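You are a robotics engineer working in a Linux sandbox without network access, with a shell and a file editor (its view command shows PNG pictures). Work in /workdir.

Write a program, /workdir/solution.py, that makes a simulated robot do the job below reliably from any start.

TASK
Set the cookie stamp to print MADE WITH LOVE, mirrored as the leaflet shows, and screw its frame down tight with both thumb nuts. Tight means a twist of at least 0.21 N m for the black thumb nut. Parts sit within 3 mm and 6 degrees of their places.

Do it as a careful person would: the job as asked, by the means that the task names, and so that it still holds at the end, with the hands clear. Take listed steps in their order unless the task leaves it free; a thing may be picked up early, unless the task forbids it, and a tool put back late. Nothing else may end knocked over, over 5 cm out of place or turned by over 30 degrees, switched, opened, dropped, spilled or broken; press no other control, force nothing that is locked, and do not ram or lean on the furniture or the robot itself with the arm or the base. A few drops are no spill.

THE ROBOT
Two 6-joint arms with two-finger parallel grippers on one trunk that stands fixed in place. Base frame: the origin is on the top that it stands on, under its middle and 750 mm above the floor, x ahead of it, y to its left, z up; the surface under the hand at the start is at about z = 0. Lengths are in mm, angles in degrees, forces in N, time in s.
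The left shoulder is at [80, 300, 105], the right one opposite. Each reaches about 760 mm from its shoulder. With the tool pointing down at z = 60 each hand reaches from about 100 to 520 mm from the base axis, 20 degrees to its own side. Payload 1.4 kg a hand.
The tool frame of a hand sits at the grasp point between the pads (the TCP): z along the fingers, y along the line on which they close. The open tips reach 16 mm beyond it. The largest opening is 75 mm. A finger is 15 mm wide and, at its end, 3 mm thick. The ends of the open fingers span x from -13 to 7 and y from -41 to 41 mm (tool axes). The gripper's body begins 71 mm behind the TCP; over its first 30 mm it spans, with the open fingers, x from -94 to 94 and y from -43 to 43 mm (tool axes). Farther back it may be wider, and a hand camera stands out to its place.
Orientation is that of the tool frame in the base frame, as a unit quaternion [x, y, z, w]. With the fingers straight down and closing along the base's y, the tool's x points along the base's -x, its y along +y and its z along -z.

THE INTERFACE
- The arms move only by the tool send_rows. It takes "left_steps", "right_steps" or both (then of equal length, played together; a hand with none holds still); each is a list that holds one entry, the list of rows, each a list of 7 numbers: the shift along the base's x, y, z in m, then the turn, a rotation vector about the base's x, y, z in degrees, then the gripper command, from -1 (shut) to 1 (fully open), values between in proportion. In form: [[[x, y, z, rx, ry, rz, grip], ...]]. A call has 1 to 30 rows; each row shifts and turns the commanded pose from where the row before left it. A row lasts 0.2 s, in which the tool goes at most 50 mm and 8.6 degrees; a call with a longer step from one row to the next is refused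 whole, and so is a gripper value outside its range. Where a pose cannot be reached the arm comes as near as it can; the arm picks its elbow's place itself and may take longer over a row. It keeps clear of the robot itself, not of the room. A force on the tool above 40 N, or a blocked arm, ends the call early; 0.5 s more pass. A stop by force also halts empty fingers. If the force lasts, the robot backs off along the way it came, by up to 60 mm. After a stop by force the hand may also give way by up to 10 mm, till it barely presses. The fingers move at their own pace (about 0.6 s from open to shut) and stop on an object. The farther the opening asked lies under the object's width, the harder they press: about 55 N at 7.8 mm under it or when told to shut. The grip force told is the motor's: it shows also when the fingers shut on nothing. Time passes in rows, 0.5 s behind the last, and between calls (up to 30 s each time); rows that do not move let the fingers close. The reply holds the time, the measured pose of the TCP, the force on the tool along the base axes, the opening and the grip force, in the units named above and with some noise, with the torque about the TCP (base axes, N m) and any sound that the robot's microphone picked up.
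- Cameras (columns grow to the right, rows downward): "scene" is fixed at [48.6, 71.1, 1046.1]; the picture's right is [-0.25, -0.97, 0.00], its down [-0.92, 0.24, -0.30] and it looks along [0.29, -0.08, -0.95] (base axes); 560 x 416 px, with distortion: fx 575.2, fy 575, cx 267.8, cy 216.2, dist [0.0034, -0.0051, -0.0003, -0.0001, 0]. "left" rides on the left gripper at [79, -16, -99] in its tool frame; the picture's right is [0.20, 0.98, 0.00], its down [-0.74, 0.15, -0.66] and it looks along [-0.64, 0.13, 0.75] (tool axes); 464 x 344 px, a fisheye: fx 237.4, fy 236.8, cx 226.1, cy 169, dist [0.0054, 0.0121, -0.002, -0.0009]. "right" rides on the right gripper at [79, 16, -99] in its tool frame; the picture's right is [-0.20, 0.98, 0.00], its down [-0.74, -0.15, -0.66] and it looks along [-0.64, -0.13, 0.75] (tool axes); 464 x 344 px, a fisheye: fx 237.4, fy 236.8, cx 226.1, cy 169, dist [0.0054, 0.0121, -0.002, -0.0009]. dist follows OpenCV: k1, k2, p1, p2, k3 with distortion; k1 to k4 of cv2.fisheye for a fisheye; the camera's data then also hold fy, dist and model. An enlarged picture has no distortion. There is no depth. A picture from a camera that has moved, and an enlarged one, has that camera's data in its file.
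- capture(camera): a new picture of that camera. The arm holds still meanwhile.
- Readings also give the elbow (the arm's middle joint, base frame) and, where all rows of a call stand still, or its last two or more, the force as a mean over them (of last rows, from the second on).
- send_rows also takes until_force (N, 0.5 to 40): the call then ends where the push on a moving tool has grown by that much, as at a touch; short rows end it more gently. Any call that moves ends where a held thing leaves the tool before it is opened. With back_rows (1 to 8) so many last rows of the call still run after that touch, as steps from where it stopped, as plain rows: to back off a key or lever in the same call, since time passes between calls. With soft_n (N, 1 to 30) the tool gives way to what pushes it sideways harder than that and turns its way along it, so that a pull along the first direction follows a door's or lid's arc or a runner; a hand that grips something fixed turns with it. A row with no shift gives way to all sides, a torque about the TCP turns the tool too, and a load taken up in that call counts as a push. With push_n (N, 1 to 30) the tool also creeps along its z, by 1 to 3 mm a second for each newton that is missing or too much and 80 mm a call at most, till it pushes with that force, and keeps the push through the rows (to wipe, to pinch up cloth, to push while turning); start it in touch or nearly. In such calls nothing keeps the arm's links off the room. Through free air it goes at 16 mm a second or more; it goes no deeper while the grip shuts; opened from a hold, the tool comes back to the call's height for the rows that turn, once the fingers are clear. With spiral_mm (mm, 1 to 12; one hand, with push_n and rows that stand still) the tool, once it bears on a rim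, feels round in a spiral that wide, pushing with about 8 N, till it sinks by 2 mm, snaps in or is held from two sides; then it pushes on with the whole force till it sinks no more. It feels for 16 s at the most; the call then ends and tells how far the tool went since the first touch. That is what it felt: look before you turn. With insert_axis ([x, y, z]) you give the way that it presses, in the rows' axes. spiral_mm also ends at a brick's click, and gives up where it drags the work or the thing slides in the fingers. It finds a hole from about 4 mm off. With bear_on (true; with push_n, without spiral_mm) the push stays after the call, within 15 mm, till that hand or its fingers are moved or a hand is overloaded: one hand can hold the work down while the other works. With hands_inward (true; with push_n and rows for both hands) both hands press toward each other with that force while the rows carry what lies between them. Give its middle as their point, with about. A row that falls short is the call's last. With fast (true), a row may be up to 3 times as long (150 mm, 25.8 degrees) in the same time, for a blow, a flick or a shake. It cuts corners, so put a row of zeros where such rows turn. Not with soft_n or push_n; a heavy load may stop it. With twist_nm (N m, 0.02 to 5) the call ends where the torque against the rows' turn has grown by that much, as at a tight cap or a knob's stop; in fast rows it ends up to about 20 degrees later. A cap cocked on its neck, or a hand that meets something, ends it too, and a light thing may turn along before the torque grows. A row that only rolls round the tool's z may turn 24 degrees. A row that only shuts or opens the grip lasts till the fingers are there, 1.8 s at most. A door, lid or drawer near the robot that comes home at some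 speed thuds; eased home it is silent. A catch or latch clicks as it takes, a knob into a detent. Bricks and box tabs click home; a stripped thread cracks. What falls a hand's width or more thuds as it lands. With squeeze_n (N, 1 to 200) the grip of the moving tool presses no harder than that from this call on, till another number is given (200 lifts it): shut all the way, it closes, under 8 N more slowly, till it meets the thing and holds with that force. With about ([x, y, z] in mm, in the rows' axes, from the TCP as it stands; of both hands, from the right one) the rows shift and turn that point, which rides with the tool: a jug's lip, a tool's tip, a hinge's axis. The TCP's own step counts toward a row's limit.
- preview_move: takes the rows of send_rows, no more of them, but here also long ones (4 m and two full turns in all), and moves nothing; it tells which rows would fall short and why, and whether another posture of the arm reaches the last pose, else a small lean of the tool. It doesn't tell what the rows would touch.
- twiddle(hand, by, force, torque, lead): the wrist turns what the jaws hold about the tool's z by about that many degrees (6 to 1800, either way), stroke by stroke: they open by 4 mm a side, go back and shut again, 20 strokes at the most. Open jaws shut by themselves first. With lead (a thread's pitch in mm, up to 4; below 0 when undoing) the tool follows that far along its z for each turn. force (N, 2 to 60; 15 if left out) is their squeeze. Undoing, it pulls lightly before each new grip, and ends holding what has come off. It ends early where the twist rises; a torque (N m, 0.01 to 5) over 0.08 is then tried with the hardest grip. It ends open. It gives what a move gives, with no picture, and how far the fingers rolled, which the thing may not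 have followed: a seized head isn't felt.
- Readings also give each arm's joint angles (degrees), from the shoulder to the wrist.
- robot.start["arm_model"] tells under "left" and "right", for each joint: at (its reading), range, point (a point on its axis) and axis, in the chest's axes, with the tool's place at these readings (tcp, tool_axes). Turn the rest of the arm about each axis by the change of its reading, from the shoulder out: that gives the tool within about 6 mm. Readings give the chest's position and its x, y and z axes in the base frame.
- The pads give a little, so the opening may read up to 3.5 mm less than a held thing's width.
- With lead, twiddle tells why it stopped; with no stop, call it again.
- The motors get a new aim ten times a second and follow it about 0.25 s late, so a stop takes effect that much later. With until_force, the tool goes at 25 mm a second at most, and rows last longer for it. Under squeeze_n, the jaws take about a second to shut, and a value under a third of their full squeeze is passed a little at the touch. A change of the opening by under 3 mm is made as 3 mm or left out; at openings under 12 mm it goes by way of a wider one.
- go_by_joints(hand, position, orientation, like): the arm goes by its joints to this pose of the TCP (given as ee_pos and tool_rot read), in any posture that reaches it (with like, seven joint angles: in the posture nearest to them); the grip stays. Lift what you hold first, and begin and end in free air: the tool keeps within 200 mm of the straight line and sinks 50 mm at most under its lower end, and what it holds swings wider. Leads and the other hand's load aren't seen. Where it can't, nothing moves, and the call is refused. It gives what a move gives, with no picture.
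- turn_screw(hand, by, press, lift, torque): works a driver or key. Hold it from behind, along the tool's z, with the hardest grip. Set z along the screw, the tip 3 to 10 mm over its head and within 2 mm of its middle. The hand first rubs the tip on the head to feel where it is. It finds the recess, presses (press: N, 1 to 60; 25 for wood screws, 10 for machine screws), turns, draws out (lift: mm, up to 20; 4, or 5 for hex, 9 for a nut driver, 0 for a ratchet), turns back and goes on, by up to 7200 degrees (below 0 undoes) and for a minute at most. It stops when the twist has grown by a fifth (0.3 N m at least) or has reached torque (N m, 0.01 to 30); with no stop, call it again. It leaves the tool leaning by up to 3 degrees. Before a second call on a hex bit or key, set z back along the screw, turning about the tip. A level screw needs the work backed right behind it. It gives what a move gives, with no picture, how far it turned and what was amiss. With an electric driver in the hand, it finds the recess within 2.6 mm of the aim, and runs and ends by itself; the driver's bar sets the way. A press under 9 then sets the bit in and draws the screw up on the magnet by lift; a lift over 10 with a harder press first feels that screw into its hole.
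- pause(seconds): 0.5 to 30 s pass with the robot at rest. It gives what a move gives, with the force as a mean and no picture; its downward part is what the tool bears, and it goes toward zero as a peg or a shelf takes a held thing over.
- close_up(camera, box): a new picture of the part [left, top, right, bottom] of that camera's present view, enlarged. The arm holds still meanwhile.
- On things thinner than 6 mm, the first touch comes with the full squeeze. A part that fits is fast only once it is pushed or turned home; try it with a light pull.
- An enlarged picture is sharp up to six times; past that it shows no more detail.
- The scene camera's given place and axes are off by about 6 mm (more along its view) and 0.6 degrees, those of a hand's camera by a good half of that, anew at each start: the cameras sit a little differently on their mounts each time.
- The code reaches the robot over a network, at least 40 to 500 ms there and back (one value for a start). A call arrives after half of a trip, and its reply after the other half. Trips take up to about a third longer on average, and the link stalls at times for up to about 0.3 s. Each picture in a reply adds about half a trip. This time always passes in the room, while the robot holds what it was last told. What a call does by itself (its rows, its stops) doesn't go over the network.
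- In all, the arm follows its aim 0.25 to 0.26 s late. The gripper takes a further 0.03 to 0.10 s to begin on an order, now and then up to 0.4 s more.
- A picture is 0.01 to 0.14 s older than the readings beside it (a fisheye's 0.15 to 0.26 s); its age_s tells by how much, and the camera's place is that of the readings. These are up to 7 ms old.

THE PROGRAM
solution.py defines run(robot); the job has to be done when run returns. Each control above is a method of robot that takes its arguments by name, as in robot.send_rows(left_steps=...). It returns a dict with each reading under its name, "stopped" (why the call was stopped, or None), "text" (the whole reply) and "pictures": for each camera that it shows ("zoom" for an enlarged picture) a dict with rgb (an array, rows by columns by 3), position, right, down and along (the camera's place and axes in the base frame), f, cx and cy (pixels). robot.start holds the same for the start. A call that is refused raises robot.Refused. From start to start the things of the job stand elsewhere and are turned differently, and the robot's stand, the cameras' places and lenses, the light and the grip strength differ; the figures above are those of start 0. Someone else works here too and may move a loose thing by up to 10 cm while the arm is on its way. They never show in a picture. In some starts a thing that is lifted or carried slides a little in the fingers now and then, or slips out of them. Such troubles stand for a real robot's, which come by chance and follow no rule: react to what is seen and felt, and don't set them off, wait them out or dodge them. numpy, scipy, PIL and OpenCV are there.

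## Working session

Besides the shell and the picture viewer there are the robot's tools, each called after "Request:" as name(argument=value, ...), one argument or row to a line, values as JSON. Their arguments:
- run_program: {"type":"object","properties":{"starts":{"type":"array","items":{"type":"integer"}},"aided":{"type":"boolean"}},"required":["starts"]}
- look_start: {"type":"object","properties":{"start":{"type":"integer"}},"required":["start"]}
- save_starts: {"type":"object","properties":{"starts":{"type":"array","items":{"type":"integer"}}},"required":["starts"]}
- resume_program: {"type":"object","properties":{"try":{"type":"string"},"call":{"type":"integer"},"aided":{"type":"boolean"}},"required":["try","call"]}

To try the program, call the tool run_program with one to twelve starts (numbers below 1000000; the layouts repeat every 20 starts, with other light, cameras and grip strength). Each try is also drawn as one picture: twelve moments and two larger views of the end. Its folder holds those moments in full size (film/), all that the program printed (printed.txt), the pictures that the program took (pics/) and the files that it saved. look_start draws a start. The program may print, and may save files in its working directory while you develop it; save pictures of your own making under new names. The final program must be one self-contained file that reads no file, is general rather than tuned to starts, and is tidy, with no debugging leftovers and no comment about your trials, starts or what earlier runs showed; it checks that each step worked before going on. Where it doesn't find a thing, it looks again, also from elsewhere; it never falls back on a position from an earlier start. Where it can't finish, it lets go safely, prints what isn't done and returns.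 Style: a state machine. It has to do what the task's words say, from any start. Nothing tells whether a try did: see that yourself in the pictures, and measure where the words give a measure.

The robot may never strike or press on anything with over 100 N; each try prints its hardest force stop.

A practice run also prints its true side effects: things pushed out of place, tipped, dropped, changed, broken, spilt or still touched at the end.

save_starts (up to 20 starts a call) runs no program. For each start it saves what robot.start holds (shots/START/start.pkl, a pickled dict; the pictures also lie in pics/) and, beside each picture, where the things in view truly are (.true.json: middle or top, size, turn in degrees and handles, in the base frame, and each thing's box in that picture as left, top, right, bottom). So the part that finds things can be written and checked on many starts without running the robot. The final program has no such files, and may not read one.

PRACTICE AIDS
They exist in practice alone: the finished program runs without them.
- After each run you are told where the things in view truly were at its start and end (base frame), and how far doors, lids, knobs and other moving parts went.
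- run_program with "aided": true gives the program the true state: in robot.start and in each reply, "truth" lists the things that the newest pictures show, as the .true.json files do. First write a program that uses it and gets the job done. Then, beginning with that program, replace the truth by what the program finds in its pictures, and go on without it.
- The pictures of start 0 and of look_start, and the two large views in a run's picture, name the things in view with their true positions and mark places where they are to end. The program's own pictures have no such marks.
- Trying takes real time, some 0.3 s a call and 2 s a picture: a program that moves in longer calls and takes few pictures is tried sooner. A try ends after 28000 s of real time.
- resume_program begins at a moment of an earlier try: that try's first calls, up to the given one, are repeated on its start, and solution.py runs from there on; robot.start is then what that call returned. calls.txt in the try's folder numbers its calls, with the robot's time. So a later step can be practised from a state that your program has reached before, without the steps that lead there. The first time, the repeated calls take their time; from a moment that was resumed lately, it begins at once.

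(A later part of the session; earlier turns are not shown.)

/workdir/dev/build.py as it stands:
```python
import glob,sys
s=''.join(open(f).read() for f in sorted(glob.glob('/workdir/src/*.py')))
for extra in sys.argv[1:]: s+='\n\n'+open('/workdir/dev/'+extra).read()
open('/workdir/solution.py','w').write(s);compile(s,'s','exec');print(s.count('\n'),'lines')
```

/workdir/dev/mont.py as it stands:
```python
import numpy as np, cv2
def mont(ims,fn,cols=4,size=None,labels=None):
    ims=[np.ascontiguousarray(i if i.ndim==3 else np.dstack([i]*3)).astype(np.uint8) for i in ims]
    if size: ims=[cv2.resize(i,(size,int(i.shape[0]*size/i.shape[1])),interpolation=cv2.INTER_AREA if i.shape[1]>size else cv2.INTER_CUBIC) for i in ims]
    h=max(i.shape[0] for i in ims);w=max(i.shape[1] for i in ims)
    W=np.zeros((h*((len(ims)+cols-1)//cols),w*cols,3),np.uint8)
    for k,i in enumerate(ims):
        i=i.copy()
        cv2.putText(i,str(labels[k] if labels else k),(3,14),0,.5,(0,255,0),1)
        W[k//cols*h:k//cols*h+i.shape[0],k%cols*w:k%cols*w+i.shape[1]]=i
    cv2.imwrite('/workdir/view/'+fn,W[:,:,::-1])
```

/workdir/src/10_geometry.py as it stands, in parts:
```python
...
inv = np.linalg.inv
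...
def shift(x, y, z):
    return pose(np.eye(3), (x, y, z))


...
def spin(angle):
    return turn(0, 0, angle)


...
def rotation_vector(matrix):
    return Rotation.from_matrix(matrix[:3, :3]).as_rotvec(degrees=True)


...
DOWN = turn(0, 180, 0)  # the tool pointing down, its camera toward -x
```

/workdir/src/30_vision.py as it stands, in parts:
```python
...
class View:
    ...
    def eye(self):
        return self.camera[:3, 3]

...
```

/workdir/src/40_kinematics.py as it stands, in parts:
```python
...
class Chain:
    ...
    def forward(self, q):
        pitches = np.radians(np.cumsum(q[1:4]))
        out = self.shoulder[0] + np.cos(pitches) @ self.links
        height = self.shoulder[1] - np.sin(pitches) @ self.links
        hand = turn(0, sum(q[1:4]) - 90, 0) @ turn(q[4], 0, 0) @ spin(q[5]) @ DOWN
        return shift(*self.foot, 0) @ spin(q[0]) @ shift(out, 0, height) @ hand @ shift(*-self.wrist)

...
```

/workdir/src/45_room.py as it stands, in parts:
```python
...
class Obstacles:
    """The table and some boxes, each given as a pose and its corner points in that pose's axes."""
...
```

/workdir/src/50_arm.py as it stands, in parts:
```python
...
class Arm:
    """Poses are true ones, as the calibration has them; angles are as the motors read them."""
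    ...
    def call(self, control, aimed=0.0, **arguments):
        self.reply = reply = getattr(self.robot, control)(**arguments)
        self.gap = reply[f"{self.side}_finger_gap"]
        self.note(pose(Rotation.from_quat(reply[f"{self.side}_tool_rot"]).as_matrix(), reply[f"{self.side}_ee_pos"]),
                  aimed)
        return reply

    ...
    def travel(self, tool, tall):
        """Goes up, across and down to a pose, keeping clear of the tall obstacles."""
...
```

Request:
run_program(
  starts=[0,7,12],
  aided=true,
)

```text
start 0: the program ran to its end; ended at 266 s after 173 calls; force stops 0; side effects: none; picture: runs/008_start0/film.png
truly, at the start (base frame, mm): cookie stamp block middle [303.0, -115.0, 22.0], turned -80.0 degrees; letter m tile middle [292.0, 234.0, 16.0], turned 45.0 degrees; letter a tile middle [402.0, 35.0, 12.0], turned -114.0 degrees; letter d tile middle [380.0, 302.0, 16.0], turned 39.0 degrees; letter e tile middle [243.0, 278.0, 12.0], turned -104.0 degrees; letter m tile middle [356.0, 181.0, 16.0], turned 70.0 degrees; letter i tile middle [471.0, 60.0, 8.0], turned -96.0 degrees; letter t tile middle [280.0, 291.0, 16.0], turned -119.0 degrees; letter h tile middle [243.0, 154.0, 12.0], turned 169.0 degrees; letter l tile middle [410.0, 165.0, 16.0], turned -123.0 degrees; letter o tile middle [271.0, 190.0, 16.0], turned 89.0 degrees; letter v tile middle [339.0, 137.0, 16.0], turned 129.0 degrees; letter e tile middle [447.0, 263.0, 12.0], turned -88.0 degrees; fluted stamp frame middle [382.0, -365.0, 21.0], turned -90.0 degrees; black thumb nut middle [273.0, -378.0, 18.0], turned 142.0 degrees; black thumb nut middle [265.0, -436.0, 18.0], turned -105.0 degrees
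truly, at the end (base frame, mm): cookie stamp block middle [303.0, -115.0, 22.0], turned -80.0 degrees; letter m tile middle [292.0, 234.0, 16.0], turned 45.0 degrees; letter a tile middle [402.0, 35.0, 12.0], turned -114.0 degrees; letter d tile middle [380.0, 302.0, 16.0], turned 39.0 degrees; letter e tile middle [243.0, 278.0, 12.0], turned -104.0 degrees; letter m tile middle [356.0, 181.0, 16.0], turned 70.0 degrees; letter i tile middle [471.0, 60.0, 8.0], turned -96.0 degrees; letter t tile middle [280.0, 291.0, 16.0], turned -119.0 degrees; letter h tile middle [243.0, 154.0, 12.0], turned 169.0 degrees; letter l tile middle [410.0, 165.0, 16.0], turned -123.0 degrees; letter o tile middle [271.0, 190.0, 16.0], turned 89.0 degrees; letter v tile middle [339.0, 137.0, 16.0], turned 129.0 degrees; letter e tile middle [447.0, 263.0, 12.0], turned -88.0 degrees; fluted stamp frame middle [382.0, -365.0, 21.0], turned -90.0 degrees; black thumb nut middle [273.0, -378.0, 18.0], turned 142.0 degrees; yellow t-shirt middle [414.0, 472.0, 32.0], its own corners (two of the hem, then the upper outer ends) [[410.0, 551.0, 1.0], [418.0, 479.0, 1.0], [316.0, 423.0, 1.0], [491.0, 527.0, 1.0]], the middle of its top edge [392.0, 388.0, 5.0], 20% lying open
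 0.76, 0.85] true-model [-0.79  0.1   0.16  0.22  0.03 -0.03] 1.0
2 [1.59, 1.2, 1.04] true-model [-0.97  0.25  0.23  0.01  0.13 -0.12] 1.0
3 [0.66, 0.45, 1.1] true-model [-0.26  0.66  0.11  0.01  0.16  0.05] 1.0
4 [1.08, 0.37, 0.49] true-model [-0.8   0.63  0.29 -0.13  0.07  0.1 ] 1.0
5 [1.51, 0.66, 0.96] true-model [-0.25 -0.18  0.1   0.16  0.02  0.09] 1.0
6 [0.92, 0.61, 0.82] true-model [-0.52  0.34 -0.25 -0.05  0.1   0.04] 1.0
7 [1.3, 2.59, 1.21] true-model [-0.16  0.32  0.13  0.04  0.19  0.12] 1.0
8 [2.39, 0.46, 1.14] true-model [-0.62  0.49  0.17 -0.03  0.16 -0.15] 1.0
9 [1.26, 0.37, 2.27] true-model [-0.9   0.4   0.1  -0.01  0.03 -0.11] 1.0
10 [1.35, 0.95, 2.24] true-model [-0.49 -0.15  0.4   0.11  0.12 -0.02] 1.0
11 [0.94, 0.86, 1.77] true-model [-0.57 -0.13  0.01  0.11  0.05  0.03] 1.0
12 [2.63, 3.39, 1.02] true-model [-0.2   0.26  0.02  0.08  0.03  0.05] 1.0
13 [2.16, 0.46, 1.07] true-model [-0.93 -0.17  0.19  0.25 -0.02 -0.13] 1.0
creep [-0.09  0.07 -0.13 -0.05  0.02  0.09]
.........................................................................................................................................................................................................................................................................................................................................................................................................................................................................................................................................................................................................................................................................................................................................................................................................................................................................................................................................................................................................................................................................................................................................................................................................................................................................................................................................................................................................................................................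...................................................................................................

start 7: the program ran to its end; ended at 325 s after 174 calls; force stops 0; side effects: none; picture: runs/008_start7/film.png
truly, at the start (base frame, mm): cookie stamp block middle [306.0, -100.0, 22.0], turned -149.0 degrees; letter m tile middle [497.0, 142.0, 12.0], turned -58.0 degrees; letter a tile middle [416.0, 134.0, 16.0], turned 154.0 degrees; letter d tile middle [337.0, 27.0, 12.0], turned 130.0 degrees; letter e tile middle [292.0, 291.0, 12.0], turned -119.0 degrees; letter m tile middle [408.0, 334.0, 12.0], turned -158.0 degrees; letter i tile middle [361.0, 152.0, 16.0], turned 167.0 degrees; letter t tile middle [431.0, 267.0, 16.0], turned -103.0 degrees; letter h tile middle [431.0, 176.0, 16.0], turned 139.0 degrees; letter l tile middle [393.0, 67.0, 16.0], turned 27.0 degrees; letter o tile middle [382.0, 205.0, 16.0], turned 27.0 degrees; letter v tile middle [504.0, 79.0, 12.0], turned 161.0 degrees; letter e tile middle [322.0, 115.0, 16.0], turned -2.0 degrees; fluted stamp frame middle [414.0, -357.0, 21.0], turned -94.0 degrees; black thumb nut middle [304.0, -259.0, 18.0], turned -166.0 degrees; black thumb nut middle [294.0, -366.0, 18.0], turned -118.0 degrees
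truly, at the end (base frame, mm): cookie stamp block middle [306.0, -100.0, 22.0], turned -149.0 degrees; letter m tile middle [497.0, 142.0, 12.0], turned -58.0 degrees; letter a tile middle [416.0, 134.0, 16.0], turned 154.0 degrees; letter d tile middle [337.0, 27.0, 12.0], turned 130.0 degrees; letter e tile middle [292.0, 291.0, 12.0], turned -119.0 degrees; letter m tile middle [408.0, 334.0, 12.0], turned -158.0 degrees; letter i tile middle [361.0, 152.0, 16.0], turned 167.0 degrees; letter t tile middle [431.0, 267.0, 16.0], turned -103.0 degrees; letter h tile middle [431.0, 176.0, 16.0], turned 139.0 degrees; letter l tile middle [393.0, 67.0, 16.0], turned 27.0 degrees; letter o tile middle [382.0, 205.0, 16.0], turned 27.0 degrees; letter v tile middle [504.0, 79.0, 12.0], turned 161.0 degrees; letter e tile middle [322.0, 115.0, 16.0], turned -2.0 degrees; fluted stamp frame middle [414.0, -357.0, 21.0], turned -94.0 degrees; black thumb nut middle [304.0, -259.0, 18.0], turned -166.0 degrees; black thumb nut middle [294.0, -366.0, 18.0], turned -118.0 degrees
1.56, 2.51] true-model [ 0.71 -1.61 -0.32  0.16  0.25  0.28] 1.0
2 [1.29, 0.57, 1.24] true-model [-0.28 -0.33 -0.45 -0.14  0.18  0.18] 1.0
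3 [1.17, 1.52, 1.09] true-model [ 0.02 -0.67 -0.44 -0.15  0.27  0.18] 1.0
4 [1.3, 1.72, 2.92] true-model [-0.14 -1.08 -0.29  0.05  0.37  0.22] 1.0
5 [0.7, 0.92, 1.14] true-model [ 0.39 -1.2  -0.55  0.1   0.21  0.35] 1.0
6 [1.61, 0.76, 1.41] true-model [ 0.76 -0.65 -0.59 -0.11  0.23  0.41] 1.0
7 [1.88, 1.93, 2.23] true-model [-0.01 -0.29 -0.29 -0.19  0.24  0.28] 1.0
8 [0.77, 0.61, 0.75] true-model [-0.06 -1.11 -0.49  0.03  0.17  0.17] 1.0
9 [0.56, 0.54, 2.39] true-model [ 0.14 -0.84 -0.26  0.06  0.22  0.26] 1.0
10 [1.14, 1.35, 1.06] true-model [ 0.4  -0.59 -0.22 -0.03  0.31  0.34] 1.0
11 [2.67, 1.51, 2.51] true-model [-0.12 -1.27 -0.49  0.06  0.13  0.33] 1.0
12 [1.93, 1.04, 1.51] true-model [ 0.16 -1.14 -0.5   0.22  0.15  0.25] 1.0
13 [0.76, 1.62, 1.05] true-model [ 0.41 -1.17 -0.39 -0.08  0.26  0.27] 1.0
creep [ 0.03  0.01 -0.34  0.08 -0.05 -0.03]
............................................................................................................................................................................................................................................................................................................................................................................................................................................................................................................................................................................................................................................................................................................................................................................................................................................................................................................................................................................................................................................................................................................................................................................................................................................................................................................................................................................................................................................................................................................................................................

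start 12: the program ran to its end; ended at 123 s after 58 calls; force stops 0; side effects: none; picture: runs/008_start12/film.png
truly, at the start (base frame, mm): cookie stamp block middle [395.0, 39.0, 22.0], turned -89.0 degrees; letter m tile middle [327.0, 325.0, 16.0], turned 44.0 degrees; letter a tile middle [351.0, 418.0, 16.0], turned 106.0 degrees; letter d tile middle [497.0, 218.0, 12.0], turned 7.0 degrees; letter e tile middle [442.0, 442.0, 16.0], turned -1.0 degrees; letter m tile middle [386.0, 327.0, 16.0], turned -110.0 degrees; letter i tile middle [294.0, 266.0, 12.0], turned 118.0 degrees; letter t tile middle [498.0, 343.0, 12.0], turned -128.0 degrees; letter h tile middle [278.0, 444.0, 9.0], turned -4.0 degrees; letter l tile middle [303.0, 186.0, 12.0], turned 100.0 degrees; letter o tile middle [516.0, 469.0, 9.0], turned 177.0 degrees; letter v tile middle [433.0, 327.0, 16.0], turned 34.0 degrees; letter e tile middle [440.0, 280.0, 16.0], turned -149.0 degrees; fluted stamp frame middle [438.0, -224.0, 21.0], turned -89.0 degrees; black thumb nut middle [287.0, -150.0, 11.0], turned 81.0 degrees; black thumb nut middle [350.0, -278.0, 18.0], turned -8.0 degrees
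truly, at the end (base frame, mm): cookie stamp block middle [395.0, 39.0, 22.0], turned -89.0 degrees; letter m tile middle [327.0, 325.0, 16.0], turned 44.0 degrees; letter a tile middle [351.0, 418.0, 16.0], turned 106.0 degrees; letter d tile middle [497.0, 218.0, 12.0], turned 7.0 degrees; letter e tile middle [442.0, 442.0, 16.0], turned -1.0 degrees; letter m tile middle [386.0, 327.0, 16.0], turned -110.0 degrees; letter i tile middle [294.0, 266.0, 12.0], turned 118.0 degrees; letter t tile middle [498.0, 343.0, 12.0], turned -128.0 degrees; letter h tile middle [278.0, 444.0, 9.0], turned -4.0 degrees; letter l tile middle [303.0, 186.0, 12.0], turned 100.0 degrees; letter o tile middle [516.0, 469.0, 9.0], turned 177.0 degrees; letter v tile middle [433.0, 327.0, 16.0], turned 34.0 degrees; letter e tile middle [440.0, 280.0, 16.0], turned -149.0 degrees; fluted stamp frame middle [438.0, -224.0, 21.0], turned -89.0 degrees; black thumb nut middle [350.0, -278.0, 18.0], turned -8.0 degrees; letter k tile middle [395.0, 433.0, 16.0], turned 90.0 degrees
t [-34.14 -62.72  44.38  96.56  -0.57  30.51] [1.0, 1.0, 0.16, 0.66] 953 [-10.79   7.3   -6.47  -2.27   2.43  -0.8 ]
left [ -21.8  -123.97  132.9    33.84  -12.15   93.88] [1.0, 0.35, 0.33, 0.31] 881 [ -2.4   13.12 -22.21  -3.04   1.82  -0.25]
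left [-25.51 -90.47  98.84  57.94  -5.14  93.64] [1.0, 1.0, 0.81, 0.81] 790 [ -3.92   8.91 -13.81  -2.91   1.98  -0.54]
left [-27.68 -60.72  60.58  90.18   0.16  94.26] [1.0, 1.0, 0.74, 0.74] 700 [-4.82  7.73 -5.19 -3.02  2.16 -1.04]
left [-1.92  0.47 -0.6  -3.15 -0.54  0.08] [-0.75 -0.62 -3.83] [ 0.36  0.31  0.03  0.13 -0.14 -0.08]
right [-2.89  0.18  0.48  2.39  0.12  0.12] [-1.11  0.88 -1.32] [ 0.63  0.12  0.03  0.05 -0.23 -0.25]
block [401.41  24.17  28.  ] -91.07018411365647 {'name': 'cookie stamp block', 'centre': [395.0, 39.0, 22.0], 'size': [220.0, 125.0, 44.0], 'yaw': -89.0, 'tilt': 0, 'foot_top_z': [0.0, 44.0]}
rms [7.14 0.59 0.43 0.14 0.11 0.12]
['stopped', 'text', '3.95 times; it has an f, cx and cy of its own', 'truth', 'pictures']
............................................................................................................................................................................................................................................................................................................................................................................................................................................................................................................................................................................................................................................................................................................................................................................................................................................................................................................................................................................................................................................................................................................................................................................................................................................................................................................................................................................................................................................................................................................................................................
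```

```bash
cd /workdir && for s in 0 7; do tail -n +27 runs/008_start$s/printed.txt | grep -v '^\.\.\.' | cut -c1-130; done;  sed -n 27,30p runs/008_start12/printed.txt | cut -c1-130
```

```text
left [ 1.25  0.37  0.24 -1.81 -1.98 -0.99] [-1.17 -0.88 -3.89] [ 0.05  0.43  0.05  0.18 -0.03  0.06]
right [-0.68 -0.05 -0.04 -2.46  1.13  0.75] [-0.39  0.6  -2.86] [-0.02  0.06  0.01  0.03  0.02 -0.04]
block [ 314.87 -114.42   28.  ] -79.69522562519774 {'name': 'cookie stamp block', 'centre': [303.0, -115.0, 22.0], 'size': [220.0,
rms [0.38 0.54 0.65 0.23 0.14 0.16]
['stopped', 'text', '3.95 times; it has an f, cx and cy of its own', 'truth', 'pictures']
0 [2.26, 3.06, 1.18] true-model [-0.61 -0.51  0.74  0.26 -0.14  0.08] 1.0
1 [0.65, 0.95, 3.08] true-model [-0.2  -0.22 -0.2   0.08  0.09  0.02] 0.98
2 [0.7, 1.22, 0.16] true-model [-0.19  0.07 -0.14  0.18 -0.09 -0.05] 1.0
3 [0.69, 0.11] true-model [-0.4   0.22 -0.02  0.15  0.06 -0.06] 1.0
4 [1.06, 0.51, 0.29] true-model [-0.19  0.34  0.23  0.18 -0.01 -0.11] 1.0
5 [0.35, 0.86, 1.31] true-model [-0.84 -0.17  0.38  0.11 -0.29  0.1 ] 1.0
6 [0.59, 0.6, 0.6] true-model [-1.06  0.58  0.36  0.08 -0.31  0.02] 1.0
7 [1.2, 1.42, 1.4] true-model [-0.95  0.5   0.16  0.09 -0.13 -0.15] 1.0
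8 [1.46, 2.38, 1.71] true-model [-0.92  0.26  0.36  0.2  -0.18 -0.15] 1.0
9 [2.16, 1.75, 0.93] true-model [-0.82  0.09  0.03  0.03 -0.26 -0.02] 1.0
10 [1.12, 0.91, 1.06] true-model [-0.31  0.42  0.34  0.21  0.04 -0.13] 1.0
11 [1.42, 1.01, 0.97] true-model [-0.18  0.48  0.19  0.19  0.03  0.05] 1.0
12 [0.71, 1.75, 1.23] true-model [-0.37 -0.06 -0.13  0.07 -0.05 -0.12] 1.0
13 [0.34, 1.49, 1.11] true-model [ 0.11  0.39  0.42  0.11 -0.02 -0.26] 1.0
creep [-0.07 -0.11 -0.15 -0.1  -0.    0.08]
0 [3.23, 0.68, 1.14] true-model [-0.71 -0.27  0.05  0.26  0.08 -0.08] 1.0
1 [1.03, 0.76, 0.85] true-model [-0.79  0.1   0.16  0.22  0.03 -0.03] 1.0
2 [1.59, 1.2, 1.04] true-model [-0.97  0.25  0.23  0.01  0.13 -0.12] 1.0
3 [0.66, 0.45, 1.1] true-model [-0.26  0.66  0.11  0.01  0.16  0.05] 1.0
4 [1.08, 0.37, 0.49] true-model [-0.8   0.63  0.29 -0.13  0.07  0.1 ] 1.0
5 [1.51, 0.66, 0.96] true-model [-0.25 -0.18  0.1   0.16  0.02  0.09] 1.0
6 [0.92, 0.61, 0.82] true-model [-0.52  0.34 -0.25 -0.05  0.1   0.04] 1.0
7 [1.3, 2.59, 1.21] true-model [-0.16  0.32  0.13  0.04  0.19  0.12] 1.0
8 [2.39, 0.46, 1.14] true-model [-0.62  0.49  0.17 -0.03  0.16 -0.15] 1.0
9 [1.26, 0.37, 2.27] true-model [-0.9   0.4   0.1  -0.01  0.03 -0.11] 1.0
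10 [1.35, 0.95, 2.24] true-model [-0.49 -0.15  0.4   0.11  0.12 -0.02] 1.0
11 [0.94, 0.86, 1.77] true-model [-0.57 -0.13  0.01  0.11  0.05  0.03] 1.0
12 [2.63, 3.39, 1.02] true-model [-0.2   0.26  0.02  0.08  0.03  0.05] 1.0
13 [2.16, 0.46, 1.07] true-model [-0.93 -0.17  0.19  0.25 -0.02 -0.13] 1.0
creep [-0.09  0.07 -0.13 -0.05  0.02  0.09]
left [ 2.27  0.62  0.27 -0.19 -0.65 -1.95] [-1.03 -0.92 -2.95] [ 0.96  0.62  0.08  0.26 -0.38 -0.22]
right [ 1.82 -0.21 -0.14 -4.49 -0.75  1.04] [-1.18  1.13 -0.14] [-0.68  0.32  0.04  0.13  0.26  0.13]
block [320.35 -92.11  28.  ] -147.1958913306893 {'name': 'cookie stamp block', 'centre': [306.0, -100.0, 22.0], 'size': [220.0, 12
rms [0.61 0.43 0.6  0.2  0.18 0.23]
['stopped', 'text', '3.95 times; it has an f, cx and cy of its own', 'truth', 'pictures']
0 [2.36, 1.83, 1.21] true-model [-0.01 -0.82 -0.48  0.4  -0.09  0.21] 1.0
1 [2.74, 2.19, 2.0] true-model [-0.11 -0.85 -0.24  0.44 -0.1   0.3 ] 1.0
2 [2.73, 2.08, 0.56] true-model [-0.25 -0.53 -0.31  0.33 -0.11  0.14] 1.0
3 [1.4, 2.87, 1.89] true-model [-1.1  -0.62 -0.09  0.41 -0.27  0.22] 1.0
4 [2.58, 3.17, 1.61] true-model [-0.76 -0.68 -0.22  0.42 -0.08  0.25] 1.0
5 [1.32, 1.4, 0.78] true-model [-0.1  -0.62 -0.18  0.45  0.04  0.1 ] 1.0
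6 [0.67, 1.42, 1.27] true-model [-0.39 -0.8  -0.19  0.38 -0.12  0.22] 1.0
7 [1.29, 1.14, 0.7] true-model [-0.83 -0.48 -0.03  0.42 -0.36  0.11] 1.0
8 [2.03, 0.34, 0.75] true-model [-0.32 -0.48 -0.22  0.33 -0.06  0.25] 1.0
9 [1.3, 0.4, 1.28] true-model [-0.63 -0.57 -0.13  0.34 -0.3   0.09] 1.0
10 [0.6, 1.07, 1.17] true-model [-0.83 -0.61 -0.17  0.35 -0.26  0.31] 1.0
11 [1.5, 1.08, 0.96] true-model [-0.23 -0.41 -0.35  0.47  0.07  0.22] 1.0
12 [1.84, 1.14, 1.85] true-model [-0.72 -0.89 -0.08  0.39 -0.26  0.39] 1.0
13 [2.85, 3.19, 2.23] true-model [-0.47 -1.13 -0.15  0.46 -0.19  0.25] 1.0
creep [ 0.1  -0.22 -0.05 -0.09  0.    0.01]
0 [2.71, 2.81, 1.73] true-model [ 0.05 -1.26 -0.27  0.03  0.31  0.09] 1.0
1 [0.97, 1.56, 2.51] true-model [ 0.71 -1.61 -0.32  0.16  0.25  0.28] 1.0
2 [1.29, 0.57, 1.24] true-model [-0.28 -0.33 -0.45 -0.14  0.18  0.18] 1.0
3 [1.17, 1.52, 1.09] true-model [ 0.02 -0.67 -0.44 -0.15  0.27  0.18] 1.0
4 [1.3, 1.72, 2.92] true-model [-0.14 -1.08 -0.29  0.05  0.37  0.22] 1.0
5 [0.7, 0.92, 1.14] true-model [ 0.39 -1.2  -0.55  0.1   0.21  0.35] 1.0
6 [1.61, 0.76, 1.41] true-model [ 0.76 -0.65 -0.59 -0.11  0.23  0.41] 1.0
7 [1.88, 1.93, 2.23] true-model [-0.01 -0.29 -0.29 -0.19  0.24  0.28] 1.0
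8 [0.77, 0.61, 0.75] true-model [-0.06 -1.11 -0.49  0.03  0.17  0.17] 1.0
9 [0.56, 0.54, 2.39] true-model [ 0.14 -0.84 -0.26  0.06  0.22  0.26] 1.0
10 [1.14, 1.35, 1.06] true-model [ 0.4  -0.59 -0.22 -0.03  0.31  0.34] 1.0
11 [2.67, 1.51, 2.51] true-model [-0.12 -1.27 -0.49  0.06  0.13  0.33] 1.0
12 [1.93, 1.04, 1.51] true-model [ 0.16 -1.14 -0.5   0.22  0.15  0.25] 1.0
13 [0.76, 1.62, 1.05] true-model [ 0.41 -1.17 -0.39 -0.08  0.26  0.27] 1.0
creep [ 0.03  0.01 -0.34  0.08 -0.05 -0.03]
left [-1.92  0.47 -0.6  -3.15 -0.54  0.08] [-0.75 -0.62 -3.83] [ 0.36  0.31  0.03  0.13 -0.14 -0.08]
right [-2.89  0.18  0.48  2.39  0.12  0.12] [-1.11  0.88 -1.32] [ 0.63  0.12  0.03  0.05 -0.23 -0.25]
block [401.41  24.17  28.  ] -91.07018411365647 {'name': 'cookie stamp block', 'centre': [395.0, 39.0, 22.0], 'size': [220.0, 125.
rms [7.14 0.59 0.43 0.14 0.11 0.12]
```

```bash
cd /workdir && cat > dev/x2.py <<'E'
import pickle
def run(robot):
    a=Arm(robot,'right');tall=Obstacles([])
    a.travel(shift(330,-150,100)@spin(60)@DOWN,tall)
    aim=a.angles+a.lag;log=[];D=a.STICTION
    def step(d,n=1,rest=2):
        nonlocal aim
        rows=[]
        for k in range(n):
            A,B=a.chain.forward(aim),a.chain.forward(aim+d/n);aim=aim+d/n
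            rows.append([*map(float,(B[:3,3]-A[:3,3])/1000),*map(float,rotation_vector(B@inv(A))),1.])
        r=a.call('send_rows',right_steps=[rows+[[0,0,0,0,0,0,1.]]*rest]);log.append((r['time'],aim.copy(),a.angles.copy(),r['right_joint angles'],r['right_wrist_force']))
    def pause(t):
        r=a.call('pause',seconds=t);log.append((r['time'],aim.copy(),a.angles.copy(),r['right_joint angles'],r['right_wrist_force']))
    s=np.array([1,-1,1,-1,1,1.])
    step(s*4,4);pause(1);pause(3);pause(10)
    for k in range(12): step(s*.05)
    for k in range(6): step(s*.2)
    pause(5)
    for k in range(14): step(-s*D*.2)
    pause(5)
    for m in (.1,.2,.4,.8,1.6):
        step(s*(2*D+m));step(-s*(2*D+m))
    for m in (.1,.4,1.6):
        step(s*(2*D+m),6);step(-s*(2*D+m),6)
    for j in range(6):
        e=np.eye(6)[j]*s
        step(e*(2*D+.5));step(e*.15);step(-e*(2*D+.65))
    pickle.dump(log,open('x2.pkl','wb'))
E
python dev/build.py x2.py; cat > dev/v2.py <<'E'
from lib import *
s=np.array([1,-1,1,-1,1,1.])
L=pickle.load(open(sys.argv[1],'rb'));a0=L[0][1];p=L[0]
for l in L:
    print(f"{l[0]:5.1f} daim",(l[1]-p[1])*s,'dq',(l[2]-p[2])*s,'lag',(l[1]-l[2])*s);p=l
E
```

```text
813 lines
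```

Request:
run_program(
  starts=[0],
)

```text
start 0: the program ran to its end; ended at 116 s after 73 calls; force stops 0; side effects: none; picture: runs/009_start0/film.png
truly, at the start (base frame, mm): cookie stamp block middle [303.0, -115.0, 22.0], turned -80.0 degrees; letter m tile middle [292.0, 234.0, 16.0], turned 45.0 degrees; letter a tile middle [402.0, 35.0, 12.0], turned -114.0 degrees; letter d tile middle [380.0, 302.0, 16.0], turned 39.0 degrees; letter e tile middle [243.0, 278.0, 12.0], turned -104.0 degrees; letter m tile middle [356.0, 181.0, 16.0], turned 70.0 degrees; letter i tile middle [471.0, 60.0, 8.0], turned -96.0 degrees; letter t tile middle [280.0, 291.0, 16.0], turned -119.0 degrees; letter h tile middle [243.0, 154.0, 12.0], turned 169.0 degrees; letter l tile middle [410.0, 165.0, 16.0], turned -123.0 degrees; letter o tile middle [271.0, 190.0, 16.0], turned 89.0 degrees; letter v tile middle [339.0, 137.0, 16.0], turned 129.0 degrees; letter e tile middle [447.0, 263.0, 12.0], turned -88.0 degrees; fluted stamp frame middle [382.0, -365.0, 21.0], turned -90.0 degrees; black thumb nut middle [273.0, -378.0, 18.0], turned 142.0 degrees; black thumb nut middle [265.0, -436.0, 18.0], turned -105.0 degrees
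truly, at the end (base frame, mm): cookie stamp block middle [303.0, -115.0, 22.0], turned -80.0 degrees; letter m tile middle [292.0, 234.0, 16.0], turned 45.0 degrees; letter a tile middle [402.0, 35.0, 12.0], turned -114.0 degrees; letter d tile middle [380.0, 302.0, 16.0], turned 39.0 degrees; letter e tile middle [243.0, 278.0, 12.0], turned -104.0 degrees; letter m tile middle [356.0, 181.0, 16.0], turned 70.0 degrees; letter i tile middle [471.0, 60.0, 8.0], turned -96.0 degrees; letter t tile middle [280.0, 291.0, 16.0], turned -119.0 degrees; letter h tile middle [243.0, 154.0, 12.0], turned 169.0 degrees; letter l tile middle [410.0, 165.0, 16.0], turned -123.0 degrees; letter o tile middle [271.0, 190.0, 16.0], turned 89.0 degrees; letter v tile middle [339.0, 137.0, 16.0], turned 129.0 degrees; letter e tile middle [447.0, 263.0, 12.0], turned -88.0 degrees; fluted stamp frame middle [382.0, -365.0, 21.0], turned -90.0 degrees; letter k tile middle [345.0, 283.0, 16.0], turned 90.0 degrees; letter y tile middle [395.0, 234.0, 16.0], turned -90.0 degrees
```

```bash
cd /workdir/dev && python v2.py ../runs/009_start0/x2.pkl | tr -s ' '
```

```text
 5.9 daim [ 0. -0. 0. -0. 0. 0.] dq [ 0. -0. 0. -0. 0. 0.] lag [0.29 0.97 0.59 0.67 0.87 0.47]
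 7.5 daim [ 0. -0. 0. -0. 0. 0.] dq [ 0.01 -0.01 0. 0.02 -0. -0.01] lag [0.28 0.99 0.58 0.65 0.88 0.48]
 11.0 daim [ 0. -0. 0. -0. 0. 0.] dq [-0.03 0.06 0.06 0.01 0.12 0.02] lag [0.3 0.93 0.52 0.64 0.76 0.46]
 21.6 daim [ 0. -0. 0. -0. 0. 0.] dq [ 0.13 0.1 0.15 0.05 -0.01 -0.04] lag [0.17 0.82 0.37 0.6 0.77 0.5 ]
 22.8 daim [0.05 0.05 0.05 0.05 0.05 0.05] dq [0.01 0.01 0.01 0. 0.01 0.14] lag [0.2 0.86 0.4 0.64 0.81 0.41]
 23.9 daim [0.05 0.05 0.05 0.05 0.05 0.05] dq [-0.09 0. 0.02 0.03 0.48 0.49] lag [ 0.34 0.91 0.43 0.67 0.38 -0.03]
 25.1 daim [0.05 0.05 0.05 0.05 0.05 0.05] dq [ 0.01 0.02 0. -0.02 -0. -0.01] lag [0.38 0.94 0.48 0.74 0.43 0.03]
 26.2 daim [0.05 0.05 0.05 0.05 0.05 0.05] dq [ 0.09 -0.01 -0.01 0. 0. 0.07] lag [0.34 0.99 0.54 0.79 0.48 0.01]
 27.4 daim [0.05 0.05 0.05 0.05 0.05 0.05] dq [ 0.06 -0.04 -0.04 -0. -0.12 -0.06] lag [0.33 1.08 0.62 0.84 0.65 0.12]
 28.6 daim [0.05 0.05 0.05 0.05 0.05 0.05] dq [ 0.01 0.02 0.02 0. -0. -0.01] lag [0.37 1.11 0.65 0.89 0.7 0.18]
 29.7 daim [0.05 0.05 0.05 0.05 0.05 0.05] dq [ 0.15 0.01 0.01 0. -0. 0.11] lag [0.27 1.15 0.69 0.93 0.76 0.12]
 30.9 daim [0.05 0.05 0.05 0.05 0.05 0.05] dq [-0.04 0.13 0.14 0.13 0.11 0.04] lag [0.37 1.08 0.6 0.85 0.69 0.13]
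 32.1 daim [0.05 0.05 0.05 0.05 0.05 0.05] dq [ 0.12 -0.09 -0.09 0.01 -0.01 -0.12] lag [0.3 1.21 0.74 0.89 0.75 0.3 ]
 33.2 daim [0.05 0.05 0.05 0.05 0.05 0.05] dq [ 0.01 0.02 0.02 0. -0. -0.01] lag [0.34 1.25 0.77 0.94 0.8 0.36]
 34.4 daim [0.05 0.05 0.05 0.05 0.05 0.05] dq [0.1 0.13 0.11 0.22 0.22 0.05] lag [0.29 1.16 0.71 0.77 0.64 0.37]
 35.5 daim [0.05 0.05 0.05 0.05 0.05 0.05] dq [ 0. -0. 0. -0. 0. 0.] lag [0.34 1.21 0.76 0.82 0.69 0.42]
 36.7 daim [0.2 0.2 0.2 0.2 0.2 0.2] dq [ 0.34 0.02 -0.03 0.07 -0.02 0.07] lag [0.2 1.4 0.99 0.95 0.9 0.55]
 37.9 daim [0.2 0.2 0.2 0.2 0.2 0.2] dq [-0.05 0.43 0.44 0.37 0.69 0.58] lag [0.45 1.16 0.75 0.78 0.41 0.16]
 39.0 daim [0.2 0.2 0.2 0.2 0.2 0.2] dq [0.21 0.11 0.06 0.06 0. 0.36] lag [0.44 1.25 0.89 0.92 0.61 0. ]
 40.2 daim [0.2 0.2 0.2 0.2 0.2 0.2] dq [ 0.38 0.22 0.47 0.51 0.09 -0.08] lag [0.26 1.24 0.62 0.62 0.72 0.28]
 41.4 daim [0.2 0.2 0.2 0.2 0.2 0.2] dq [0.02 0.43 0.2 0.01 0.58 0.52] lag [ 0.44 1.01 0.62 0.81 0.34 -0.04]
 42.5 daim [0.2 0.2 0.2 0.2 0.2 0.2] dq [ 0.18 0.2 0.37 0.29 -0.01 -0.03] lag [0.45 1.02 0.46 0.71 0.55 0.19]
 48.1 daim [ 0. -0. 0. -0. 0. 0.] dq [0. 0.09 0.08 0.1 0.11 0.08] lag [0.45 0.92 0.38 0.61 0.44 0.11]
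 49.3 daim [-0.07 -0.23 -0.17 -0.14 -0.14 -0.13] dq [ 0.07 0.01 0.03 0.14 -0.13 -0.07] lag [0.31 0.68 0.18 0.33 0.43 0.05]
 50.4 daim [-0.07 -0.23 -0.17 -0.14 -0.14 -0.13] dq [-0.05 -0.01 -0.01 -0.01 0. 0.05] lag [ 0.29 0.45 0.03 0.19 0.29 -0.13]
 51.6 daim [-0.07 -0.23 -0.17 -0.14 -0.14 -0.13] dq [ 0.02 0. 0. 0. -0. -0.02] lag [ 0.19 0.22 -0.14 0.05 0.15 -0.23]
 52.8 daim [-0.07 -0.23 -0.17 -0.14 -0.14 -0.13] dq [-0.02 -0. -0. -0. 0. 0.02] lag [ 0.14 -0.01 -0.31 -0.09 0.01 -0.38]
 53.9 daim [-0.07 -0.23 -0.17 -0.14 -0.14 -0.13] dq [-0.04 -0.11 -0.13 -0.13 0.01 -0.05] lag [ 0.11 -0.13 -0.34 -0.11 -0.13 -0.45]
 55.1 daim [-0.07 -0.23 -0.17 -0.14 -0.14 -0.13] dq [ 0.03 0.08 0.1 0.13 -0.12 -0.02] lag [ 0.01 -0.45 -0.6 -0.38 -0.15 -0.55]
 56.2 daim [-0.07 -0.23 -0.17 -0.14 -0.14 -0.13] dq [-0.1 -0.01 -0.04 -0.03 0.01 0.1 ] lag [ 0.03 -0.67 -0.73 -0.49 -0.3 -0.78]
 57.4 daim [-0.07 -0.23 -0.17 -0.14 -0.14 -0.13] dq [ 0.03 -0.11 -0.14 -0.15 -0.12 -0.18] lag [-0.07 -0.8 -0.76 -0.49 -0.31 -0.72]
 58.6 daim [-0.07 -0.23 -0.17 -0.14 -0.14 -0.13] dq [-0.01 -0.06 0.11 0.17 0. 0.01] lag [-0.13 -0.97 -1.03 -0.8 -0.45 -0.86]
 59.7 daim [-0.07 -0.23 -0.17 -0.14 -0.14 -0.13] dq [-0.08 -0.26 -0.18 -0.16 -0.1 -0.06] lag [-0.12 -0.95 -1.02 -0.79 -0.49 -0.92]
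 60.9 daim [-0.07 -0.23 -0.17 -0.14 -0.14 -0.13] dq [-0.03 0.05 0.06 0.12 -0. 0.03] lag [-0.16 -1.24 -1.25 -1.05 -0.62 -1.07]
 62.0 daim [-0.07 -0.23 -0.17 -0.14 -0.14 -0.13] dq [-0.02 -0.43 -0.21 -0.48 -0.31 -0.1 ] lag [-0.21 -1.04 -1.2 -0.71 -0.45 -1.1 ]
 63.2 daim [-0.07 -0.23 -0.17 -0.14 -0.14 -0.13] dq [ 0.01 -0.28 -0.33 -0.16 -0.12 -0.16] lag [-0.29 -0.99 -1.04 -0.7 -0.47 -1.07]
 64.4 daim [-0.07 -0.23 -0.17 -0.14 -0.14 -0.13] dq [-0.05 -0.01 -0.01 -0.01 0. 0.05] lag [-0.31 -1.21 -1.19 -0.84 -0.61 -1.24]
 69.9 daim [ 0. -0. 0. -0. 0. 0.] dq [-0.05 0.07 -0.03 0.01 -0. -0.04] lag [-0.26 -1.29 -1.16 -0.85 -0.61 -1.2 ]
 71.1 daim [0.82 2.44 1.76 1.54 1.48 1.36] dq [ 0.29 -0. 0.05 0.07 0.22 0.11] lag [0.27 1.15 0.55 0.62 0.65 0.05]
 72.3 daim [-0.82 -2.44 -1.76 -1.54 -1.48 -1.36] dq [-0.38 -0.29 -0.24 -0.2 -0.21 -0.08] lag [-0.17 -0.99 -0.98 -0.72 -0.62 -1.23]
 73.4 daim [0.92 2.54 1.86 1.64 1.58 1.46] dq [0.46 0.27 0.21 0.2 0.2 0. ] lag [0.29 1.27 0.67 0.72 0.76 0.23]
 74.6 daim [-0.92 -2.54 -1.86 -1.64 -1.58 -1.46] dq [-0.27 -0.37 -0.31 -0.42 -0.43 -0.17] lag [-0.36 -0.89 -0.88 -0.5 -0.39 -1.06]
 75.8 daim [1.12 2.74 2.06 1.84 1.78 1.66] dq [0.46 0.87 0.61 0.81 0.64 0.53] lag [0.3 0.98 0.57 0.53 0.75 0.07]
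 76.9 daim [-1.12 -2.74 -2.06 -1.84 -1.78 -1.66] dq [-0.45 -0.86 -0.51 -0.59 -0.42 -0.56] lag [-0.38 -0.9 -0.98 -0.72 -0.61 -1.03]
 78.1 daim [1.52 3.14 2.46 2.24 2.18 2.06] dq [0.82 1.32 0.81 0.81 0.85 0.72] lag [0.32 0.92 0.66 0.71 0.72 0.31]
 79.2 daim [-1.52 -3.14 -2.46 -2.24 -2.18 -2.06] dq [-0.99 -1.4 -0.79 -0.71 -0.96 -0.8 ] lag [-0.21 -0.82 -1.01 -0.82 -0.5 -0.95]
 80.4 daim [2.32 3.94 3.26 3.04 2.98 2.86] dq [1.76 2.1 1.22 0.96 2.09 1.65] lag [0.35 1.02 1.03 1.26 0.39 0.27]
 81.6 daim [-2.32 -3.94 -3.26 -3.04 -2.98 -2.86] dq [-1.77 -2.2 -1.53 -1.41 -1.96 -1.38] lag [-0.2 -0.73 -0.7 -0.37 -0.63 -1.21]
 83.7 daim [0.82 2.44 1.76 1.54 1.48 1.36] dq [0.29 0.67 0.38 0.43 0.3 0.09] lag [0.34 1.05 0.68 0.75 0.54 0.06]
 85.9 daim [-0.82 -2.44 -1.76 -1.54 -1.48 -1.36] dq [-0.29 -0.16 -0.17 -0.14 -0.22 -0.2 ] lag [-0.19 -1.23 -0.91 -0.65 -0.72 -1.1 ]
 88.0 daim [1.12 2.74 2.06 1.84 1.78 1.66] dq [0.7 0.43 0.4 0.24 0.31 0.17] lag [0.23 1.07 0.75 0.95 0.75 0.39]
 90.2 daim [-1.12 -2.74 -2.06 -1.84 -1.78 -1.66] dq [-0.59 -0.67 -0.23 -0.3 -0.52 -0.16] lag [-0.3 -1. -1.08 -0.59 -0.51 -1.11]
 92.4 daim [2.32 3.94 3.26 3.04 2.98 2.86] dq [1.62 1.84 1.53 1.61 1.63 1.58] lag [0.4 1.1 0.65 0.84 0.85 0.17]
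 94.5 daim [-2.32 -3.94 -3.26 -3.04 -2.98 -2.86] dq [-1.62 -1.82 -1.54 -1.42 -1.52 -1.59] lag [-0.3 -1.03 -1.07 -0.78 -0.61 -1.1 ]
 95.7 daim [ 1.22 -0. 0. -0. 0. 0. ] dq [ 0.55 -0.08 -0.17 -0.3 -0.01 -0.13] lag [ 0.37 -0.95 -0.89 -0.48 -0.59 -0.96]
 96.9 daim [ 0.15 -0. 0. -0. 0. 0. ] dq [ 0.18 -0.04 -0.05 -0. -0.01 -0.02] lag [ 0.34 -0.91 -0.84 -0.48 -0.59 -0.95]
 98.0 daim [-1.37 -0. 0. -0. 0. 0. ] dq [-0.77 -0.15 -0.11 0.01 0.03 -0.06] lag [-0.27 -0.76 -0.73 -0.49 -0.62 -0.89]
 99.2 daim [ 0. 2.84 0. -0. 0. 0. ] dq [ 0.02 1.21 0.1 0.14 -0.18 -0.05] lag [-0.28 0.87 -0.83 -0.64 -0.43 -0.84]
100.4 daim [ 0. 0.15 0. -0. 0. 0. ] dq [-0.06 0.01 -0.02 -0.03 0.12 0.05] lag [-0.23 1.01 -0.81 -0.61 -0.55 -0.89]
101.5 daim [ 0. -2.99 0. -0. 0. 0. ] dq [ 0.1 -0.81 -0.04 -0.03 -0.19 -0.06] lag [-0.32 -1.16 -0.77 -0.58 -0.36 -0.83]
102.7 daim [ 0. -0. 2.16 -0. 0. 0. ] dq [-0.05 -0.15 0.66 -0.11 0.05 0.01] lag [-0.27 -1.01 0.73 -0.47 -0.41 -0.84]
103.9 daim [ 0. -0. 0.15 -0. 0. 0. ] dq [ 0.02 -0.09 0.24 -0.12 0.02 -0. ] lag [-0.29 -0.92 0.63 -0.35 -0.43 -0.83]
105.1 daim [ 0. -0. -2.31 -0. 0. 0. ] dq [-0.05 -0.13 -1.03 0.01 0.07 0.09] lag [-0.23 -0.79 -0.64 -0.36 -0.5 -0.92]
106.2 daim [ 0. -0. 0. 1.94 0. 0. ] dq [ 0.02 -0.07 -0.21 0.44 -0.03 -0.13] lag [-0.26 -0.73 -0.43 1.14 -0.47 -0.79]
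107.4 daim [ 0. -0. 0. 0.15 0. 0. ] dq [-0.07 0.02 0.01 0.11 0.11 0.06] lag [-0.19 -0.74 -0.44 1.18 -0.58 -0.85]
108.5 daim [ 0. -0. 0. -2.09 0. 0. ] dq [ 0.04 -0.02 -0.06 -0.5 -0.09 0.07] lag [-0.23 -0.72 -0.38 -0.4 -0.49 -0.92]
109.7 daim [ 0. -0. 0. -0. 1.88 0. ] dq [-0.01 -0.14 -0.19 -0.14 0.46 -0.01] lag [-0.22 -0.58 -0.19 -0.26 0.92 -0.91]
110.9 daim [ 0. -0. 0. -0. 0.15 0. ] dq [-0.04 -0.01 0.01 0.05 0.46 -0.07] lag [-0.18 -0.56 -0.2 -0.31 0.62 -0.84]
112.0 daim [ 0. -0. 0. -0. -2.03 0. ] dq [ 0. 0.08 0.07 0.07 -0.7 -0.04] lag [-0.18 -0.64 -0.27 -0.39 -0.72 -0.8 ]
113.2 daim [ 0. -0. 0. -0. 0. 1.76] dq [-0.01 -0.01 -0.02 -0.03 0.03 0.75] lag [-0.17 -0.63 -0.25 -0.36 -0.75 0.21]
114.4 daim [ 0. -0. 0. -0. 0. 0.15] dq [-0.04 0.13 0.2 0.17 -0. 0.13] lag [-0.13 -0.76 -0.45 -0.53 -0.75 0.24]
115.5 daim [ 0. -0. 0. -0. 0. -1.91] dq [ 0.03 0.01 -0. 0.01 -0.14 -0.69] lag [-0.16 -0.77 -0.44 -0.54 -0.61 -0.98]
```

```bash
cd /workdir; cat > dev/x2.py <<'E'
import pickle
def run(robot):
    a=Arm(robot,'right');tall=Obstacles([]);rng=np.random.default_rng(0)
    a.travel(shift(330,-150,100)@spin(60)@DOWN,tall)
    aim=a.angles+a.lag;log=[];D=a.STICTION;q0=a.angles.copy()
    def go(aims):
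        nonlocal aim
        rows=[]
        for b in aims:
            A,B=a.chain.forward(aim),a.chain.forward(b);aim=b
            rows.append([*map(float,(B[:3,3]-A[:3,3])/1000),*map(float,rotation_vector(B@inv(A))),1.])
        return a.call('send_rows',right_steps=[rows])
    s=np.array([1,1,-1,-1,1,1.])
    for A,n,h in((.8,2,2),(.8,5,2),(1.5,1,2),(1.5,3,2),(1.5,8,2),(3,3,2),(3,8,2),(1.5,3,0),(1.5,3,4)):
        for k in range(9):
            q=q0+rng.normal(0,.15,6)
            b=q-s*(A+D)
            r=go([b,b]+list(np.linspace(q-s*A+s*D,q+s*D,n+1))+[q+s*D]*h+[q+.1*s*D])
            log.append(((A,n,h),q,a.angles.copy(),a.chain.forward(a.angles)[:3,3]-a.chain.forward(q)[:3,3]))
    log2=[]
    for k in range(6):
        p=a.angles.copy();c=aim.copy();e=np.eye(6)[1]
        go(list(np.linspace(c+e*D,c+e*(D+1.5),4))+[c+e*(D+1.5)]*2);log2.append(a.angles-p);p=a.angles.copy()
        a.call('pause',seconds=4);log2.append(a.angles-p);p=a.angles.copy()
        go([c-e*D]*3+[c]);log2.append(a.angles-p)
    pickle.dump((log,log2),open('x2.pkl','wb'))
E
python dev/build.py x2.py; cat > dev/v2.py <<'E'
from lib import *
s=np.array([1,1,-1,-1,1,1.])
for f in sys.argv[1:]:
  L,L2=pickle.load(open(f,'rb'))
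  for i in range(0,len(L),9):
    G=L[i:i+9];E=np.array([(g[2]-g[1])*s for g in G]);P=np.array([g[3] for g in G])
    print(G[0][0],'mean',E.mean(0),'sd',E.std(0),'pos sd',P.std(0))
  print(np.array(L2)[:9])
E
```

```text
810 lines
```

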